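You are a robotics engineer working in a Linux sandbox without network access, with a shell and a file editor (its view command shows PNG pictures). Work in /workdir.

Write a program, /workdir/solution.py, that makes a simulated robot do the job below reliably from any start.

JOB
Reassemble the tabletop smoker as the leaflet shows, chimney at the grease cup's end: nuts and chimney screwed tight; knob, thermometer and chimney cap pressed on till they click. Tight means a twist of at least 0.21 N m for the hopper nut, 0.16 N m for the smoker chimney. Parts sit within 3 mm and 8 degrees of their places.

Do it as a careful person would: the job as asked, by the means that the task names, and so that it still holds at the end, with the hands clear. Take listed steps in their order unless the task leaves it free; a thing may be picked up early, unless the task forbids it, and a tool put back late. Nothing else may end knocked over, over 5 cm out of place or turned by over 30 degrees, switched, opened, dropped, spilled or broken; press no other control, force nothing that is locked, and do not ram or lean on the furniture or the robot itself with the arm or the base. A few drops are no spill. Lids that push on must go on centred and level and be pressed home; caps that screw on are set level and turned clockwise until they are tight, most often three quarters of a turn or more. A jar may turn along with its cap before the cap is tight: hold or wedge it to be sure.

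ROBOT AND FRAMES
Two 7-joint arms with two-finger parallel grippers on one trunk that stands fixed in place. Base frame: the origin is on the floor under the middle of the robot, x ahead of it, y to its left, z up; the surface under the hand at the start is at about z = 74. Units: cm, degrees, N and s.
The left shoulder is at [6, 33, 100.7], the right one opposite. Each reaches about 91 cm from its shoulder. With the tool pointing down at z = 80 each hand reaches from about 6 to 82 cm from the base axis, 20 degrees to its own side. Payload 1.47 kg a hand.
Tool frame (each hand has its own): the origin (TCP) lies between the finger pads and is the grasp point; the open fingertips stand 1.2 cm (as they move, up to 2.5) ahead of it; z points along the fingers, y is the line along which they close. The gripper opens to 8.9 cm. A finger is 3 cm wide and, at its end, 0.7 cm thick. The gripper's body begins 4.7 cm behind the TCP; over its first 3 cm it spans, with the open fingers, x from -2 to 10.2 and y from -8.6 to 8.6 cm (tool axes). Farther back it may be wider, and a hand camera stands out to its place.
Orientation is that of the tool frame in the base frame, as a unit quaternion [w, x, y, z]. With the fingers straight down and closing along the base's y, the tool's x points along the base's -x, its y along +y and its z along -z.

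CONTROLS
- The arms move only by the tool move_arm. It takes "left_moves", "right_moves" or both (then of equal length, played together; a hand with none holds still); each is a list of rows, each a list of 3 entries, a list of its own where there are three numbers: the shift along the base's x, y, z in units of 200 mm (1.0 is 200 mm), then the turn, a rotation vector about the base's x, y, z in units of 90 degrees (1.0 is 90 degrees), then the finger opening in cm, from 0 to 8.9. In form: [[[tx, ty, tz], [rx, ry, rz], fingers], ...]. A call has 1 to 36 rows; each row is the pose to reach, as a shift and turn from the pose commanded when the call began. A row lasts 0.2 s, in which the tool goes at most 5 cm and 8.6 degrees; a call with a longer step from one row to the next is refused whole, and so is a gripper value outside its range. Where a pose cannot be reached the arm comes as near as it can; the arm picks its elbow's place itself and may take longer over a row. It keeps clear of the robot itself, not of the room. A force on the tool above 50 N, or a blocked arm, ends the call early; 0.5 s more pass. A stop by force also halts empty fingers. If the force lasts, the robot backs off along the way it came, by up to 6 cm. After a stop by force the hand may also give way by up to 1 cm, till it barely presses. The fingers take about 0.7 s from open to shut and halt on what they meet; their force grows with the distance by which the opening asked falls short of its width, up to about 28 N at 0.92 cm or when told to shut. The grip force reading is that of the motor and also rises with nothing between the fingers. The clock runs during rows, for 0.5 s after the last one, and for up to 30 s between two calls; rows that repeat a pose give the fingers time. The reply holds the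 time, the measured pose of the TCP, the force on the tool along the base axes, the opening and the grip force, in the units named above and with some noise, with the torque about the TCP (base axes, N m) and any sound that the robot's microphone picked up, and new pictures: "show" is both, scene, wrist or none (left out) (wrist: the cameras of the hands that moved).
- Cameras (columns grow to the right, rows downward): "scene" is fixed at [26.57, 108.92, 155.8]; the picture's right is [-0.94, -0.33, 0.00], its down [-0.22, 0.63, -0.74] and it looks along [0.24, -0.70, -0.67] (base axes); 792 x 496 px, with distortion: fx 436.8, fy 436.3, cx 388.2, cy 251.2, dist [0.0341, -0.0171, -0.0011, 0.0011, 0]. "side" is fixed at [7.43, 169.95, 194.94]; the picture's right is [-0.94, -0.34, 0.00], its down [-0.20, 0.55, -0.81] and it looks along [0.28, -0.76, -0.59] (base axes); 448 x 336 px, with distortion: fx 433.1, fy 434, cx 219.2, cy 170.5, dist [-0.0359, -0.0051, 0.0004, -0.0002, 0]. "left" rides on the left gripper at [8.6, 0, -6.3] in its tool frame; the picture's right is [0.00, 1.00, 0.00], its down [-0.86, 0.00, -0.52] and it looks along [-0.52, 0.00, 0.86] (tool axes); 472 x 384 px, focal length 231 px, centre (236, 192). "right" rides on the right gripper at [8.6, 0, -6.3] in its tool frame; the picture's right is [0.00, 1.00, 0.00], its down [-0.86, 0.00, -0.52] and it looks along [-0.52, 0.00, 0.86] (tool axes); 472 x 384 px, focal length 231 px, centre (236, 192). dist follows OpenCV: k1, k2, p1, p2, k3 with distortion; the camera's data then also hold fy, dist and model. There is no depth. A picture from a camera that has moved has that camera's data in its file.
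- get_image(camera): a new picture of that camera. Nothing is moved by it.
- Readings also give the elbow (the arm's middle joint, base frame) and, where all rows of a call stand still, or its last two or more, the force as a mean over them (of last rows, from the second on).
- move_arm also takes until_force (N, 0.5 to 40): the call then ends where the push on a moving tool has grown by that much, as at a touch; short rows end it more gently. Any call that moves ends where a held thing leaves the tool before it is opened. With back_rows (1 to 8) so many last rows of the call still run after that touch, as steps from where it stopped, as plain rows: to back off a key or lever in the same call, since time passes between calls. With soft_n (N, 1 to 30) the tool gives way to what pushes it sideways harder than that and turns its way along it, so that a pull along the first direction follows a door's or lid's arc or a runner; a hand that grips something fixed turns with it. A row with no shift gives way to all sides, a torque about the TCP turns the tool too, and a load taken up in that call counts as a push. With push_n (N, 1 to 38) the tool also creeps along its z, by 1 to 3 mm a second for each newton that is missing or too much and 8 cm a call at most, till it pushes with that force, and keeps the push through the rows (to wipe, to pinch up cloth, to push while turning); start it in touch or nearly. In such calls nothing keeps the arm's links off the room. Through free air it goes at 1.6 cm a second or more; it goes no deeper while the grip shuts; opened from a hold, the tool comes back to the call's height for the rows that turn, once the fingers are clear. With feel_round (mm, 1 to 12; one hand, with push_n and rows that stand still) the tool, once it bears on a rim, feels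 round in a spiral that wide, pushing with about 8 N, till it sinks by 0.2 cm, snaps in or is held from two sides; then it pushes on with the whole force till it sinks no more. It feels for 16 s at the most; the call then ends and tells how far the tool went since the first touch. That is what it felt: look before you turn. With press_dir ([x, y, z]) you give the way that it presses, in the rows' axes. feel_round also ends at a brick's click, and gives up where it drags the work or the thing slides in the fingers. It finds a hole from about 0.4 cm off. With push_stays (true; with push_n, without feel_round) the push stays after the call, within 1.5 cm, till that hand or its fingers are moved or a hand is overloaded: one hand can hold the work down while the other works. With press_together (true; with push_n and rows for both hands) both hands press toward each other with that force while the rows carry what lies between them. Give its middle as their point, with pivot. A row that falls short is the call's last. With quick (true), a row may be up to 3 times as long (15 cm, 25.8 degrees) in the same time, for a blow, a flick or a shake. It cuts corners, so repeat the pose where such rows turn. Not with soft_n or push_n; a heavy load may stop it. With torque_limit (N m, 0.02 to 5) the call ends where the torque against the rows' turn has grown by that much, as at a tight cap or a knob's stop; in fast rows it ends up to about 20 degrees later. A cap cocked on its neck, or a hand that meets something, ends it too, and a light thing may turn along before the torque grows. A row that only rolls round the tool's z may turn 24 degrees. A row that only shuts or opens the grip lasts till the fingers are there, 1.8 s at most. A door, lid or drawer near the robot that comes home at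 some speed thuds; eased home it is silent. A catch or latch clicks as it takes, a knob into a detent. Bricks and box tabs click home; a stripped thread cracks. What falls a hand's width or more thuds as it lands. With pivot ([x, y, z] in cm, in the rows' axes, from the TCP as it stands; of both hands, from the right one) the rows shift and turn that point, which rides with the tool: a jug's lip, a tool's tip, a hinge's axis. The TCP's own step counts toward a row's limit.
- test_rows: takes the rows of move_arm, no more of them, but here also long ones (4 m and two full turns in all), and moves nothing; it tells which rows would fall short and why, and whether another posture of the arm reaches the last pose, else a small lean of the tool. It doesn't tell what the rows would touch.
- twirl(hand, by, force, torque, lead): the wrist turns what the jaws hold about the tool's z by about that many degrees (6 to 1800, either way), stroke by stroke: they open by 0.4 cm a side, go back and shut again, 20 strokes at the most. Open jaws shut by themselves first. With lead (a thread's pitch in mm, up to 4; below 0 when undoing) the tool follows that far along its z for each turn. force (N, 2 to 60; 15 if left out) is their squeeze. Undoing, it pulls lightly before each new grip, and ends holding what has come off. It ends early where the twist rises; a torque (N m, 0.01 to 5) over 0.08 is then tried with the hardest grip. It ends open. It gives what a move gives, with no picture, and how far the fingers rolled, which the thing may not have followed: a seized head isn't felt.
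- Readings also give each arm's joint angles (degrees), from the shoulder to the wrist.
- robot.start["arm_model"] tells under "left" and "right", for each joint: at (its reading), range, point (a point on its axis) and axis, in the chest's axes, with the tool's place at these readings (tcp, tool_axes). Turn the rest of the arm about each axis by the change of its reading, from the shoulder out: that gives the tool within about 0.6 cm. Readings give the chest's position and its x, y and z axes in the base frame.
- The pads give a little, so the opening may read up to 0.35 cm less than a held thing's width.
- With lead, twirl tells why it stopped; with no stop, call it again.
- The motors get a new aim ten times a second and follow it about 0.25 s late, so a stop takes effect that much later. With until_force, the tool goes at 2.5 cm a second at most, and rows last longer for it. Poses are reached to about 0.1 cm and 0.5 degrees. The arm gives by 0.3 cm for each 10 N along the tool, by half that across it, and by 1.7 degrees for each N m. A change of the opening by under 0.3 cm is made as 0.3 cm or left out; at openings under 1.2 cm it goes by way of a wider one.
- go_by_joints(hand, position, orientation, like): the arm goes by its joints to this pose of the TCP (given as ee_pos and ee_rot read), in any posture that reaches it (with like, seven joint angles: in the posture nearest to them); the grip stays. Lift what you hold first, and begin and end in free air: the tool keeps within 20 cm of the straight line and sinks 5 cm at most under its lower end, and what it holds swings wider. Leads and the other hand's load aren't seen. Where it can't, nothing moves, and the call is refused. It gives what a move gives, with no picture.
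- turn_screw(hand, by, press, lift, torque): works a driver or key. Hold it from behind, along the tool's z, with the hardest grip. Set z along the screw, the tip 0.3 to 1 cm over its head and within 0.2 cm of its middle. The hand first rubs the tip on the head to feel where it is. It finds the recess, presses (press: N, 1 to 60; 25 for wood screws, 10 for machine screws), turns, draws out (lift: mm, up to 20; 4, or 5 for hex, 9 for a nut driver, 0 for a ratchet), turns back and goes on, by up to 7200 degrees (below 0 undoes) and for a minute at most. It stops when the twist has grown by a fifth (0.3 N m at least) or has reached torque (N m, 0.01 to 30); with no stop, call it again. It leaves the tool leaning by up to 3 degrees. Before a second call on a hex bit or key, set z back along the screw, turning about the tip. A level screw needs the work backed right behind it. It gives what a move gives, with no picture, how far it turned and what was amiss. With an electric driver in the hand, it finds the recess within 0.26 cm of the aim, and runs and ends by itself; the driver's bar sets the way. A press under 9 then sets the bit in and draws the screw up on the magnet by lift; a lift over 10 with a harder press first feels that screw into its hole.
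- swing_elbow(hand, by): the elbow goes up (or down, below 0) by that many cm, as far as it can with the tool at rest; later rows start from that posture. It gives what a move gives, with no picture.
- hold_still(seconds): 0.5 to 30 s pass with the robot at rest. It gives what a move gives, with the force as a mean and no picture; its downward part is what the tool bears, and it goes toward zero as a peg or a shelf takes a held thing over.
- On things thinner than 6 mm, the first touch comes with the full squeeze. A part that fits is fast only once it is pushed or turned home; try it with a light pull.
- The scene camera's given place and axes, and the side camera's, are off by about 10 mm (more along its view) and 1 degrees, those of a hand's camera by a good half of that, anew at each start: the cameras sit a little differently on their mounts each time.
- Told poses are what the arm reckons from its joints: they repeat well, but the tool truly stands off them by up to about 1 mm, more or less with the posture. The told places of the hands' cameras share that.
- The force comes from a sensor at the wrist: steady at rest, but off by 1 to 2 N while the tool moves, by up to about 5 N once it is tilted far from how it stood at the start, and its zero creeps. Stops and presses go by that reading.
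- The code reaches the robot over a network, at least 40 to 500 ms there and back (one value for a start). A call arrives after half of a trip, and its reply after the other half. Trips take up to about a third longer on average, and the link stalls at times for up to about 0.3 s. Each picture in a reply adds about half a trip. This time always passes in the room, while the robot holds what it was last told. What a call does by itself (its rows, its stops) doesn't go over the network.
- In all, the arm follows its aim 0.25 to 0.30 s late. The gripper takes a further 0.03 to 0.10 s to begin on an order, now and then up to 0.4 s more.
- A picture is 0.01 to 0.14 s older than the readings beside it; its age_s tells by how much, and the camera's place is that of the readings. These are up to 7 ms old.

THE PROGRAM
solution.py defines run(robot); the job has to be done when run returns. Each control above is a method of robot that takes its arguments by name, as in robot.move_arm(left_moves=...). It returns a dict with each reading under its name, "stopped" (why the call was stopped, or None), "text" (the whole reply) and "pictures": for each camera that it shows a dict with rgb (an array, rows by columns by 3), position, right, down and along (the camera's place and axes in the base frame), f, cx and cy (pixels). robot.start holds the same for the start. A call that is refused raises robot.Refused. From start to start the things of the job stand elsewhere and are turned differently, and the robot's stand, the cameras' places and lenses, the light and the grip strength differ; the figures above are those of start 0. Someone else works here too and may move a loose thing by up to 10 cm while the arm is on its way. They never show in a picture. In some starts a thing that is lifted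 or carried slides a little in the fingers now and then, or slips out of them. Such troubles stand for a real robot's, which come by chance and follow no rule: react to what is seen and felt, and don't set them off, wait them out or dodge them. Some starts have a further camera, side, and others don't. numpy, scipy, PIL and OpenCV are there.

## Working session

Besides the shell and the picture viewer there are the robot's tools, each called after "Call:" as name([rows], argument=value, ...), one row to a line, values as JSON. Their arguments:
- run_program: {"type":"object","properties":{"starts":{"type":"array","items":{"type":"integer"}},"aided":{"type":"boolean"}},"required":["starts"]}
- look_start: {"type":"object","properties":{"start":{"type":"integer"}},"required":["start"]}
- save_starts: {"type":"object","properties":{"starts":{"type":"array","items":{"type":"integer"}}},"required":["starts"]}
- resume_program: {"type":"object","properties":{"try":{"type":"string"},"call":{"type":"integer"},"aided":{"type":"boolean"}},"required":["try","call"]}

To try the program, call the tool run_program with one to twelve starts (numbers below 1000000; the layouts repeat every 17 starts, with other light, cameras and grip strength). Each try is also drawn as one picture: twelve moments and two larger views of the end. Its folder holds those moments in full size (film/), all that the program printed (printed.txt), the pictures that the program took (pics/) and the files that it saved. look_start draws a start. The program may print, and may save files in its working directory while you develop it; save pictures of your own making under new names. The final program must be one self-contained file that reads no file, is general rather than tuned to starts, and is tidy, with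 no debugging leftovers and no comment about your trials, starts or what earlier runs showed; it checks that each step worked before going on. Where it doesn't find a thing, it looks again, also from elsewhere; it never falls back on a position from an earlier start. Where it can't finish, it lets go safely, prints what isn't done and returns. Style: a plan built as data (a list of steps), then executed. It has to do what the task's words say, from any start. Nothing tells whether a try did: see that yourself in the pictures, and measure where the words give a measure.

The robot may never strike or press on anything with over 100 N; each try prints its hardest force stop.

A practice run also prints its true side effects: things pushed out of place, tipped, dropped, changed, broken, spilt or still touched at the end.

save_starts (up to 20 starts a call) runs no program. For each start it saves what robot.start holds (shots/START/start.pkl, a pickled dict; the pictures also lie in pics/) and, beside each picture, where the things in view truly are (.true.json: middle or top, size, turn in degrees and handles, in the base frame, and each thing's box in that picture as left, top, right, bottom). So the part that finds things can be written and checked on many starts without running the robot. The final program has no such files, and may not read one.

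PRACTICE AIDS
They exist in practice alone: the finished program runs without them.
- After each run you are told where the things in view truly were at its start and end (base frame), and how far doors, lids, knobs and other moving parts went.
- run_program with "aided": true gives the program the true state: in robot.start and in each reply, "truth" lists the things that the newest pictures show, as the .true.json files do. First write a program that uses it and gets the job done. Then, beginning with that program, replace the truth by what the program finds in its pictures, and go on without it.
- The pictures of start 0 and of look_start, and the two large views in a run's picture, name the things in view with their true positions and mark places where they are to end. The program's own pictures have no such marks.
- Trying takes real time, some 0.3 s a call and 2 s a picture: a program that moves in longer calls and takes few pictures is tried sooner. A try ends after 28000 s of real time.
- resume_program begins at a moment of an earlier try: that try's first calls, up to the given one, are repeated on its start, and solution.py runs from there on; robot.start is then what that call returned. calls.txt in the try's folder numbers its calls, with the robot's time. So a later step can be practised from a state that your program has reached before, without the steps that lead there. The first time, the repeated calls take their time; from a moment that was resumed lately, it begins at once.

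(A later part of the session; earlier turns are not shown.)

View /workdir/v/a.png

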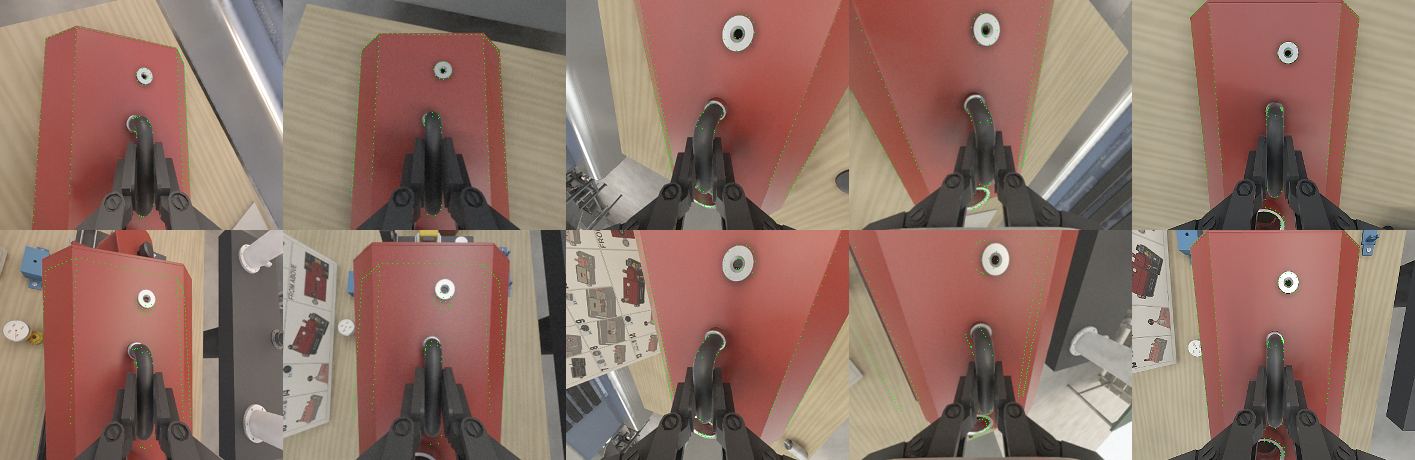

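```bash
cd /workdir; wc -l src/*.py dev/*.py; cat src/00_head.py src/10_mesh.py
```

```text
    92 src/00_head.py
   124 src/10_mesh.py
   140 src/20_models.py
   131 src/30_arm.py
   344 src/40_see.py
   127 src/50_scene.py
   204 src/60_plan.py
   270 src/70_job.py
    21 dev/det.py
    12 dev/e1.py
    22 dev/e2.py
    13 dev/fing.py
    71 dev/lib.py
    45 dev/lib0.py
    37 dev/log.py
    53 dev/m_parts.py
    33 dev/m_smoker.py
    46 dev/pfit.py
    22 dev/plan.py
    14 dev/plot.py
    14 dev/t.py
    58 dev/x1.py
  1893 total
"""Reassemble the tabletop smoker with two arms and their wrist cameras.

Lengths are in cm, angles in degrees, poses are 4 x 4 matrices in the base frame.
"""
import itertools
from collections import namedtuple

import cv2
import numpy as np
from scipy.optimize import least_squares
from scipy.spatial.transform import Rotation

UP = np.array([0.0, 0.0, 1.0])
TABLE = 74.0


class Trouble(Exception):
    """A step did not come out as it should."""


# ---------------------------------------------------------------- poses

def turn(vector):
    """Rotation matrix of a rotation vector."""
    return cv2.Rodrigues(np.radians(np.asarray(vector, float)))[0]


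def turn_vector(matrix):
    return Rotation.from_matrix(matrix).as_rotvec(degrees=True)


def frame(position, axes=None):
    matrix = np.eye(4)
    matrix[:3, 3] = position
    if axes is not None:
        matrix[:3, :3] = axes
    return matrix


def at(x=0.0, y=0.0, z=0.0, yaw=0.0):
    return frame([x, y, z], turn([0, 0, yaw]))


def inverse(pose):
    return frame(-pose[:3, :3].T @ pose[:3, 3], pose[:3, :3].T)


def carry(pose, points):
    return np.asarray(points, float) @ pose[:3, :3].T + pose[:3, 3]


def shifted(pose, shift):
    return frame(pose[:3, 3] + shift, pose[:3, :3])


def nudged(pose, change):
    """The pose shifted by change[:3] and turned about its origin by change[3:]."""
    return frame(pose[:3, 3] + change[:3], turn(change[3:]) @ pose[:3, :3])


def bearing(vectors):
    return np.degrees(np.arctan2(vectors[..., 1], vectors[..., 0]))


def yaw_of(pose):
    return bearing(pose[:3, 0])


def tilt_of(pose):
    return float(np.degrees(np.arccos(np.clip(pose[2, 2], -1, 1))))


def heading(angle):
    return np.array([np.cos(np.radians(angle)), np.sin(np.radians(angle)), 0.0])


def wrap(angle, period=360.0):
    return (angle + period / 2) % period - period / 2


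def length(vector):
    return float(np.linalg.norm(vector))


def ramp(values, low, high):
    return np.clip((values - low) / (high - low), 0, 1)


def unit(vectors):
    return vectors / (np.linalg.norm(vectors, axis=-1, keepdims=True) + 1e-12)


# ---------------------------------------------------------------- solids

def outline(z, width, depth, radius=0.0):
    """A level rectangle with rounded corners."""
    corners = np.array([[1, 1], [-1, 1], [-1, -1], [1, -1]]) * [width / 2 - radius, depth / 2 - radius]
    steps = np.linspace(0, 90, 6) if radius else [0]
    return np.array([[x, y, z] + radius * heading(90 * k + a) for k, (x, y) in enumerate(corners) for a in steps])


def loft(colour, rings, place=None):
    """A skin over rings that follow one another; a ring shrunk to a point closes it."""
    rings = np.array(rings)
    return [(colour, rings if place is None else carry(place, rings))]


def capped(rings):
    return [np.broadcast_to(rings[0].mean(0), rings[0].shape), *rings,
            np.broadcast_to(rings[-1].mean(0), rings[-1].shape)]


def lathe(colour, profile, place=None, sides=24):
    """A solid of revolution from (radius, z) pairs."""
    circle = np.array([heading(a) for a in np.arange(sides) * 360 / sides]) * (1 + 3.3 / sides ** 2)
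    return loft(colour, [circle * radius + z * UP for radius, z in profile], place)


def rod(colour, radius, low, high, place=None):
    return lathe(colour, [(0, low), (radius, low), (radius, high), (0, high)], place, 24 if radius > 0.7 else 16)


def block(colour, width, depth, low, high, place=None, radius=0.0):
    return loft(colour, capped([outline(z, width, depth, radius) for z in (low, high)]), place)


def cushion(colour, width, depth, low, high, radius):
    """A block whose upright and upper edges are rounded."""
    rings = [outline(high - radius * (1 - sine), width - 2 * radius * (1 - cosine), depth - 2 * radius * (1 - cosine),
                     radius * cosine + 0.001) for cosine, sine, _ in map(heading, np.linspace(0, 90, 5))]
    return loft(colour, capped([outline(low, width, depth, radius)] + rings))


def fence(colour, width, depth, wall, low, high, radius, place=None):
    """A rectangular wall, given by its outside."""
    inner = (width - 2 * wall, depth - 2 * wall, max(radius - wall, 0.05))
    return loft(colour, [outline(low, width, depth, radius), outline(high, width, depth, radius),
                         outline(high, *inner), outline(low, *inner)], place)


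def pipe(colour, radius, path):
    """A round bar along a path in the x-z plane."""
    path = np.array([[x, 0, z] for x, z in path], float)
    along = unit(np.gradient(path, axis=0))
    circle = np.array([heading(a)[:2] for a in np.arange(16) * 22.5]) * radius
    return loft(colour, [p + circle @ [np.cross([0, 1, 0], t), [0, 1, 0]] for p, t in zip(path, along)])


class Solid:
    """A triangle mesh that tells which of its edges a camera sees."""

    def __init__(self, skins):
        vertices, faces, colours, edges, count = [], [], [], [], 0
        for colour, rings in skins:
            levels, n = rings.shape[:2]
            index = count + np.arange(levels * n).reshape(levels, n)
            after = np.roll(index, -1, 1)
            quad = len(faces) + np.arange((levels - 1) * n).reshape(levels - 1, n)
            faces += np.stack([index[:-1], after[:-1], after[1:], index[1:]], -1).reshape(-1, 4).tolist()
            colours += [colour] * quad.size
            edges.append(np.stack([index[:-1], index[1:], quad, np.roll(quad, 1, 1)], -1).reshape(-1, 4))
            edges.append(np.stack([index[1:-1], after[1:-1], quad[:-1], quad[1:]], -1).reshape(-1, 4))
            vertices.append(rings.reshape(-1, 3))
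            count += levels * n
        self.vertices = v = np.concatenate(vertices)
        faces, edges = np.array(faces), np.concatenate(edges)
        self.normals = unit(np.cross(v[faces[:, 2]] - v[faces[:, 0]], v[faces[:, 3]] - v[faces[:, 1]]))
        self.edges = edges[np.linalg.norm(v[edges[:, 0]] - v[edges[:, 1]], axis=1) > 1e-4]
        self.sharp = (self.normals[self.edges[:, 2]] * self.normals[self.edges[:, 3]]).sum(1) < 0.87
        triangles = np.concatenate([faces[:, :3], faces[:, [0, 2, 3]]])
        corners = v[triangles]
        area = np.linalg.norm(np.cross(corners[:, 1] - corners[:, 0], corners[:, 2] - corners[:, 0]), axis=1) / 2
        self.triangles, self.areas = triangles[area > 1e-5], area[area > 1e-5]
        self.colours = np.array(colours * 2)[area > 1e-5]
        self.middle = (v.min(0) + v.max(0)) / 2
        self.radius = np.linalg.norm(v[:, :2], axis=1).max()
        self.bound = np.linalg.norm(v - self.middle, axis=1).max()
        self.probes = self.surface_points(60)[0]
        self.dust = self.surface_points(int(30 * area.sum()))[0].astype(np.float32)

    def hides(self, eye, points, slack=0.12):
        """Which points lie behind this solid as seen from the eye (all in the solid's frame)."""
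        a, b, c = (self.vertices[self.triangles] - eye).transpose(1, 0, 2)
        volume = (a * np.cross(b, c)).sum(1)
        sides = [(np.cross(p, q) * np.sign(volume)[:, None]).T.astype(np.float32) for p, q in ((a, b), (b, c), (c, a))]
        rays = points - eye
        rays = (rays - slack * unit(rays)).astype(np.float32)
        u, v, w = (rays @ side for side in sides)
        return ((u > 0) & (v > 0) & (w > 0) & (u + v + w > np.abs(volume))).any(1)

    def contour(self, eye, spacing):
        """Points on the creases and silhouettes in view, as (first vertex, second vertex, share of the way)."""
        start, end = self.vertices[self.edges[:, 0]], self.vertices[self.edges[:, 1]]
        facing = [((eye - start) * self.normals[self.edges[:, k]]).sum(1) > 0 for k in (2, 3)]
        shown = (facing[0] != facing[1]) | (self.sharp & facing[0])
        ends = np.cumsum(np.linalg.norm(end - start, axis=1) * shown)
        marks = np.arange(spacing / 2, ends[-1], spacing)
        which = np.searchsorted(ends, marks)
        share = 1 - (ends[which] - marks) / np.linalg.norm(end - start, axis=1)[which]
        points = start[which] + share[:, None] * (end - start)[which]
        seen = ~self.hides(eye, points + 0.03 * unit(sum(self.normals[self.edges[which, k]] for k in (2, 3))))
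        return self.edges[which[seen], 0], self.edges[which[seen], 1], share[seen]

    def outline_points(self, eye, spacing):
        first, second, share = self.contour(eye, spacing)
        along = self.vertices[second] - self.vertices[first]
        return self.vertices[first] + share[:, None] * along, unit(along)

    def surface_points(self, count):
        """Evenly spread points on the surface, with their colours."""
        ends = np.cumsum(self.areas)
        k = np.arange(count) + 0.5
        which = np.searchsorted(ends, k / count * ends[-1])
        s, t = np.sqrt(k * 0.7548777 % 1)[:, None], (k * 0.5698403 % 1)[:, None]
        a, b, c = self.vertices[self.triangles[which]].transpose(1, 0, 2)
        return a * (1 - s) + b * s * (1 - t) + c * s * t, self.colours[which]
```

```bash
cd /workdir; cat src/20_models.py src/30_arm.py
```

```text
# ---------------------------------------------------------------- the smoker and its parts
# The smoker's frame lies on the table under the middle of the firebox, x toward the deck.
# A part's frame lies under the middle of its foot.

WOOD, STEEL, DARK, RED, YELLOW, BLUE, WHITE = range(7)
SIGNS = (1, -1)
ON_SIDE = frame([0, 0, 0], turn([0, 90, 0]))
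SHAFT = rod(STEEL, 0.32, -4.93, 4.93, ON_SIDE)


def smoker_base():
    skins = fence(DARK, 26.62, 18.62, 0.36, 2.28, 13.44, 1.17) + block(DARK, 26.5, 18.5, 2.3, 2.9, radius=1.17)
    for k in SIGNS:
        skins += block(STEEL, 24.7, 0.75, 11.3, 11.6, at(0, k * 8.575))
        skins += block(STEEL, 1.1, 12, 9.2, 9.5, at(k * 12.4))
        skins += block(STEEL, 13.14, 0.34, 2.9, 3.6, at(0, k * 5.4))
        skins += block(DARK, 18.4, 7.67, 2.3, 6.85, at(22.55, k * 6.89))
        skins += lathe(STEEL, [(0.68, 6.85), (0.68, 13.9), (0.4, 13.9), (0.4, 16), (0.25, 16.2), (0, 16.2)],
                       at(19.5, k * 9.2), 16)
        skins += block(STEEL, 0.6, 1.55, 4, 5.4, at(19.5 + k * 4.5))
        for j in SIGNS:
            skins += block(STEEL, 0.34, 1.4, 2.9, 3.6, at(j * 6.4, k * 4.54))
            skins += block(STEEL, 0.6, 0.45, 4, 6.65, at(19.5 + k * 4.5, j))
    skins += block(DARK, 1.09, 6.1, 2.3, 6.85, at(13.9)) + block(DARK, 7.19, 6.1, 2.3, 6.85, at(28.15))
    skins += block(DARK, 10.1, 6.1, 2.3, 4, at(19.5))
    skins += lathe(DARK, [(3.15, 2.9), (3.15, 3.5), (2.9, 3.5), (2.9, 2.9)])
    skins += fence(STEEL, 5.45, 5.85, 0.25, 6.85, 7.95, 0.5, at(28.3))
    skins += fence(STEEL, 6.42, 2.8, 0.25, 6.85, 8.17, 0.5, at(28.3, 8.2))
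    skins += rod(STEEL, 0.27, 6.85, 8.05, at(28.3, -7.3))
    return skins + lathe(DARK, [(0, 2.37), (2.7, 2.37), (2.7, 4.55), (2.4, 4.55), (2.4, 2.7), (0, 2.7)], at(-16.8))


def beaker(radius, height, wall):
    inner = radius - wall
    return lathe(STEEL, [(0, 0), (radius, 0), (radius, height), (inner, height), (inner, wall), (0, wall)])


def grille(colour, width, depth, high, rim, bar, pitch, fin):
    skins = fence(colour, width, depth, rim, 0, high, 0.68) + block(colour, bar, fin, high, 2.4)
    return skins + sum((block(colour, bar, depth - 2 * rim, 0, high, at(k * pitch)) for k in range(-3, 4)), [])


def auger():
    section = [(0.28, 0.11), (1.24, 0.11), (1.24, -0.11), (0.28, -0.11)]
    flight = [[r * heading(z * 200) + (z + dz) * UP for r, dz in section] for z in np.linspace(-3.8, 3.8, 57)]
    return SHAFT + loft(STEEL, flight, ON_SIDE)


def hopper():
    skins = loft(RED, [outline(0, 7.7, 6.0, 0.7), outline(0, 8.3, 6.6, 1), outline(4.05, 11.02, 9, 1.9),
                       outline(9, 11.02, 9, 1.9), outline(9, 10.38, 8.4, 1.6), outline(6.07, 10.38, 8.4, 1.6),
                       outline(6.07, 9.14, 7.25, 0.96), outline(4.05, 9.14, 7.25, 0.96)])
    for k in SIGNS:
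        skins += block(RED, 3.18, 6.3, 6.57, 7.04, at(0, k * 7.65))
        skins += lathe(RED, [(0.5, 7.04), (0.49, 7.06), (0.48, 7.04)], at(0, k * 9.2), 16)
    return skins


def hood():
    skins = loft(RED, capped([outline(0.5, 26.56, 18.56), outline(3.48, 26.56, 18.56), outline(6.68, 26.56, 11.63)]))
    skins += lathe(STEEL, [(2.28, 6.68), (2.28, 7.95), (1.85, 7.95), (1.85, 6.68)], at(9.2, -1.2))
    skins += lathe(STEEL, [(0.92, 6.68), (0.92, 7.08), (0.28, 7.08), (0.28, 6.68)], at(-8.8, 1.2))
    arch = [(3.5, 6.68), (3.5, 9), (3.2, 9.7), (2.5, 10)]
    return skins + pipe(DARK, 0.66, [(-x, z) for x, z in arch] + arch[::-1])


def hand(gap, margin=0.0):
    """The fingers and the front of the gripper's body, in the tool's frame."""
    tip = fingertip(gap) + margin
    skins = block(DARK, 7, 15, -8, -5.4 + margin, at(-0.7))
    for k in SIGNS:
        def section(z, width, inner, outer):
            return outline(z, width + 2 * margin, outer - inner + 2 * margin) + [0, k * (gap + inner + outer) / 2, 0]
        skins += loft(DARK, capped([section(tip - 3.9 - margin, 3.2, 0, 1.1), section(tip, 3.1, 0, 0.7)]))
        skins += loft(DARK, capped([section(tip - 7.5, 3, 0.5, 4.1), section(tip - 4.9, 3, 0.4, 3.6),
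                                    section(tip - 3.9 - margin, 3, 0.3, 2.2)]))
    return skins


def fingertip(gap):
    """How far the fingertips stand ahead of the TCP."""
    return np.sqrt(5.5 ** 2 - (gap / 2 - 0.894) ** 2) - 3.004


SHAPES = {
    "smoker": smoker_base(),
    "cradle": block(BLUE, 10.4, 3.2, 0, 0.4) + block(BLUE, 14.8, 2.2, 0, 0.25)
    + sum((block(BLUE, 0.5, 1.8, 0.4, 1.6, at(k * 4.4)) for k in SIGNS), [])
    + sum((block(BLUE, 0.5, 0.4, 1.6, 2.4, at(k * 4.4, j * 0.7)) for k in SIGNS for j in SIGNS), []),
    "leaflet": block(STEEL, 18.5, 42, 0, 0.3, at(9.25))
    + block(STEEL, 35, 42, -0.2, 0, frame(0.3 * UP, turn([0, -60, 0])) @ at(17.5)),
    "stand": block(BLUE, 6, 4.4, 0, 2.6) + block(BLUE, 10.4, 2.2, 0, 0.25),
    "knob": lathe(STEEL, [(0, 0), (1.48, 0), (1.48, 1.5), (1.29, 1.75), (0, 1.75)]),
    "fan": cushion(DARK, 5.55, 1.96, 0, 5.55, 0.15),
    "motor": block(STEEL, 4.62, 5.02, 0, 1.76) + block(DARK, 3.95, 2.32, 1.76, 4.35)
    + cushion(YELLOW, 2.18, 3.75, 2.2, 4.52, 0.3),
    "auger": auger(),
    "hopper": hopper(),
    "nut": lathe(YELLOW, [(0.43, 0), (1, 0), (1, 0.36), (1.46, 0.36), (1.46, 1.41), (0.43, 1.41), (0.43, 0)]),
    "guard": grille(STEEL, 9.46, 7.45, 0.3, 0.52, 0.35, 1.18, 3.2),
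    "cover": block(RED, 11.2, 9.2, 0.5, 0.75, radius=2)
    + lathe(DARK, [(0.9, 0.75), (0.9, 1.85), (1.19, 1.85), (1.19, 2.88), (0, 2.88)]),
    "cup": beaker(2.2, 4.76, 0.2),
    "pot": beaker(2.8, 3.6, 0.2),
    "plate": lathe(DARK, [(0, 0), (2.43, 0), (2.43, 0.32), (0.5, 0.32), (0.5, 3.9), (0, 3.9)]),
    "baffle": block(STEEL, 11.94, 9.92, 4.68, 4.88) + block(STEEL, 4, 0.26, 4.88, 6.25)
    + sum((block(STEEL, 11.94, 0.2, 0, 4.68, at(0, k * 4.86)) for k in SIGNS), []),
    "pan": fence(STEEL, 25.25, 15.55, 0.2, 0, 0.88, 0.82) + block(STEEL, 25.15, 15.45, 0, 0.26, radius=0.82)
    + block(STEEL, 6, 0.28, 0.26, 1.85),
    "grate": grille(DARK, 12.6, 17.5, 0.45, 0.55, 0.4, 1.57, 3.4),
    "hood": hood(),
    "thermometer": lathe(WHITE, [(0, 0), (0.25, 0), (0.25, 2.8), (2.1, 2.8), (2.1, 3.6), (1.92, 3.88), (0, 3.88)]),
    "chimney": lathe(STEEL, [(1.5, 0), (1.8, 0), (1.8, 6.55), (1.5, 6.55), (1.5, 0)])
    + lathe(STEEL, [(0, 6.5), (0.6, 6.5), (0.6, 7.2), (0.29, 7.2), (0.29, 8.46), (0, 8.46)], sides=16),
    "cap": lathe(DARK, [(0, 0), (2.61, 0), (2.61, 0.12), (1, 1.2), (1, 2.36), (0, 2.36)]),
}
SOLIDS = {kind: Solid(skins) for kind, skins in {**SHAPES, "shaft": SHAFT}.items()}


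def toppled(angle, kind, yaw=0):
    """A part tipped over by this angle, with its middle over the origin and its lowest point at height 0."""
    pose = frame([0, 0, 0], turn([0, angle, 0])) @ at(yaw=yaw) @ at(z=-SOLIDS[kind].middle[2])
    return at(z=-carry(pose, SOLIDS[kind].vertices)[:, 2].min()) @ pose


# How each thing may rest on the table, and after how many degrees of yaw it looks the same (0: always).
UPRIGHT = np.eye(4)
RESTS = {kind: [(UPRIGHT, 180)] for kind in SHAPES}
RESTS.update({kind: [(UPRIGHT, 0)] for kind in ("knob", "nut", "cup", "pot", "plate", "thermometer", "cap")})
RESTS.update({kind: [(UPRIGHT, 360)] for kind in ("smoker", "hood")})
RESTS["leaflet"] = [(at(yaw=-40), 80)]
RESTS["chimney"] = [(UPRIGHT, 0), (toppled(90, "chimney"), 360)]
RESTS["auger"] = [(frame([0, 0, 1.55], turn([roll, 0, 0])), 180) for roll in (0, 120, 240)]
# Further ways in which a part may lie after a fall.
FALLEN = {kind: [(toppled(90, kind), 360)] for kind in ("cup", "pot", "knob", "nut")}
FALLEN.update({kind: [(toppled(angle, kind), 360)] for kind, angle in (("thermometer", 56), ("plate", 117), ("cap", 124))})
FALLEN["fan"] = [(toppled(90, "fan", 90), 90)]
FALLEN["motor"] = [(toppled(90, "motor", yaw), 360) for yaw in (0, 90)]


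# ---------------------------------------------------------------- arms

FINGERS_DOWN = np.diag([-1.0, 1.0, -1.0])
CAMERA = frame([8.6, 0, -6.3], np.array([[0, 1, 0], [-0.855, 0, -0.5185], [-0.5185, 0, 0.855]]).T)
CAMERA_PITCH = 31.2
WIDE = 8.9
WRIST_BACK, WRIST_ASIDE = 24.7, 7.6
NEAREST, FARTHEST = 19.0, 64.3


def tool_axes(roll, tilt=0.0):
    """The camera side faces away from the bearing `roll`; with a tilt the fingers point toward that bearing."""
    return turn([0, 0, roll]) @ turn([0, -tilt, 0]) @ FINGERS_DOWN


def roll_of(tools):
    """A tool's orientation is this roll about the vertical, followed by a lean."""
    across, along = tools[..., :3, 0], tools[..., :3, 2]
    return bearing(-across - along * across[..., 2:] / (1.000001 - along[..., 2:]))


def lean_of(tool):
    axis = np.cross(-UP, tool[:3, 2])
    return unit(axis) * np.degrees(np.arctan2(length(axis), -tool[2, 2]))


class Arm:
    """One arm: knows what it reaches and turns lists of poses into rows."""

    def __init__(self, robot, side):
        self.robot, self.side = robot, side
        self.sign = 1 if side == "left" else -1
        self.shoulder = np.array(robot.start["chest position"]) + robot.start["arm_model"][side]["point"][0]
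        self.opening, self.load, self.parked, self.clicked = WIDE, None, False, False
        self.mount, self.wood = np.eye(4), None
        self.read(robot.start)

    def read(self, reply):
        def reading(name):
            return np.array(reply[f"{self.side}_{name}"], float)

        self.reply = reply
        self.pose = frame(reading("ee_pos"), Rotation.from_quat(np.roll(reading("ee_rot"), -1)).as_matrix())
        self.gap, self.joints, self.elbow = float(reading("opening")), reading("joint angles"), reading("elbow")
        self.force = reading("mean force" if f"{self.side}_mean force" in reply else "wrist_force")
        self.torque = reading("wrist_torque")
        self.clicked |= "snap" in reply["text"] or "click" in reply["text"]
        near = self.middle_roll(self.pose) + self.sign * self.joints[6]
        self.roll = near + wrap(roll_of(self.pose) - near)

    def middle_roll(self, tools):
        """The roll at which the last joint is in the middle of its range; the elbow swings out across the chest."""
        azimuth = bearing(tools[..., :3, 3] - self.shoulder)
        return azimuth + 180 + self.sign * 45 * ramp(-self.sign * azimuth, 35, 65)

    def roll_for(self, tool):
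        middle = self.middle_roll(tool)
        return middle + wrap(roll_of(tool) - middle)

    def wrist(self, tools):
        return tools[..., :3, 3] - WRIST_BACK * tools[..., :3, 2]

    def spans(self, tools):
        """How far the arm is stretched at these poses, and the level distance of the wrist from the shoulder."""
        along, wrist = tools[..., :3, 2], self.wrist(tools) - self.shoulder
        inward = unit(along * (wrist * along).sum(-1, keepdims=True) - wrist)
        return np.linalg.norm(wrist + WRIST_ASIDE * inward, axis=-1), np.linalg.norm(wrist[..., :2], axis=-1)

    def strain(self, tools):
        """How awkward these poses are for the arm; infinite where they are out of its reach."""
        stretch, near = self.spans(tools)
        twist = np.abs(wrap(roll_of(tools) - self.middle_roll(tools)))
        across = ramp(-self.sign * bearing(tools[..., :3, 3] - self.shoulder), 45, 70)
        cost = 2 * ramp(stretch, 58, FARTHEST) + 2 * ramp(near, 25, NEAREST) + (twist / 120) ** 4 + twist / 400 + 4 * across
        return np.where((stretch < FARTHEST) & (near > NEAREST) & (twist < 150) & (tools[..., 2, 2] < -0.4), cost, np.inf)

    def within_reach(self, tool):
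        """The pose, moved toward or away from the shoulder as far as the arm needs it."""
        outward = heading(bearing(self.wrist(tool) - self.shoulder))
        for _ in range(4):
            stretch, near = self.spans(tool)
            tool = shifted(tool, outward * (max(NEAREST - near, 0) - max(stretch - FARTHEST, 0)))
        return tool

    def between(self, poses, step, angle):
        """Closely spaced (pose, unwrapped roll) pairs from the present pose through the given ones."""
        last, last_roll, path = self.pose, self.roll, []
        for pose in poses:
            lean0, lean1, change = lean_of(last), lean_of(pose), wrap(roll_of(pose) - last_roll)
            roll = last_roll + change if abs(change) < 25 else self.roll_for(pose)
            swing = np.hypot(length(lean1 - lean0), roll - last_roll)
            count = int(max(1, np.ceil(length(pose[:3, 3] - last[:3, 3]) / step), np.ceil(swing / angle)))
            for t in np.arange(1, count + 1) / count:
                now = last_roll + t * (roll - last_roll)
                axes = turn(lean0 + t * (lean1 - lean0)) @ tool_axes(now)
                path.append((frame(last[:3, 3] + t * (pose[:3, 3] - last[:3, 3]), axes), now))
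            last, last_roll = pose, roll
        return path

    def play(self, poses, **options):
        """One call with a row for each pose; tells whether it ran to its end."""
        rows = [[((pose[:3, 3] - self.pose[:3, 3]) / 20).tolist(),
                 (turn_vector(pose[:3, :3] @ self.pose[:3, :3].T) / 90).tolist(), float(self.opening)] for pose in poses]
        self.parked = False
        self.read(self.robot.move_arm(**{self.side + "_moves": rows}, **options))
        return not self.reply["stopped"] and "out of reach" not in self.reply["text"]

    def move(self, poses, opening=None, step=4.5, angle=7.5, rest=0, **options):
        """Go through the poses; tells whether the hand got to the last one."""
        if opening is not None:
            self.opening = float(np.clip(opening, 0, WIDE))
        path = self.between(poses, step, angle)
        path += path[-1:] * rest
        while path:
            count = max(1, sum(np.cumprod([abs(roll - self.roll) < 150 for _, roll in path[:36]])))
            now, path = path[:count], path[count:]
            if not self.play([pose for pose, _ in now], **options):
                return False
        return True

    def stay(self, rows, **options):
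        return self.move([self.pose], rest=rows - 1, **options)

    def rise(self, height, **options):
        return self.move([shifted(self.pose, height * UP)], **options)

    def elbow_aside(self):
        """How far the elbow stands beside the upright plane through shoulder and wrist."""
        return abs((self.elbow - self.shoulder) @ heading(bearing(self.wrist(self.pose) - self.shoulder) + 90))
```

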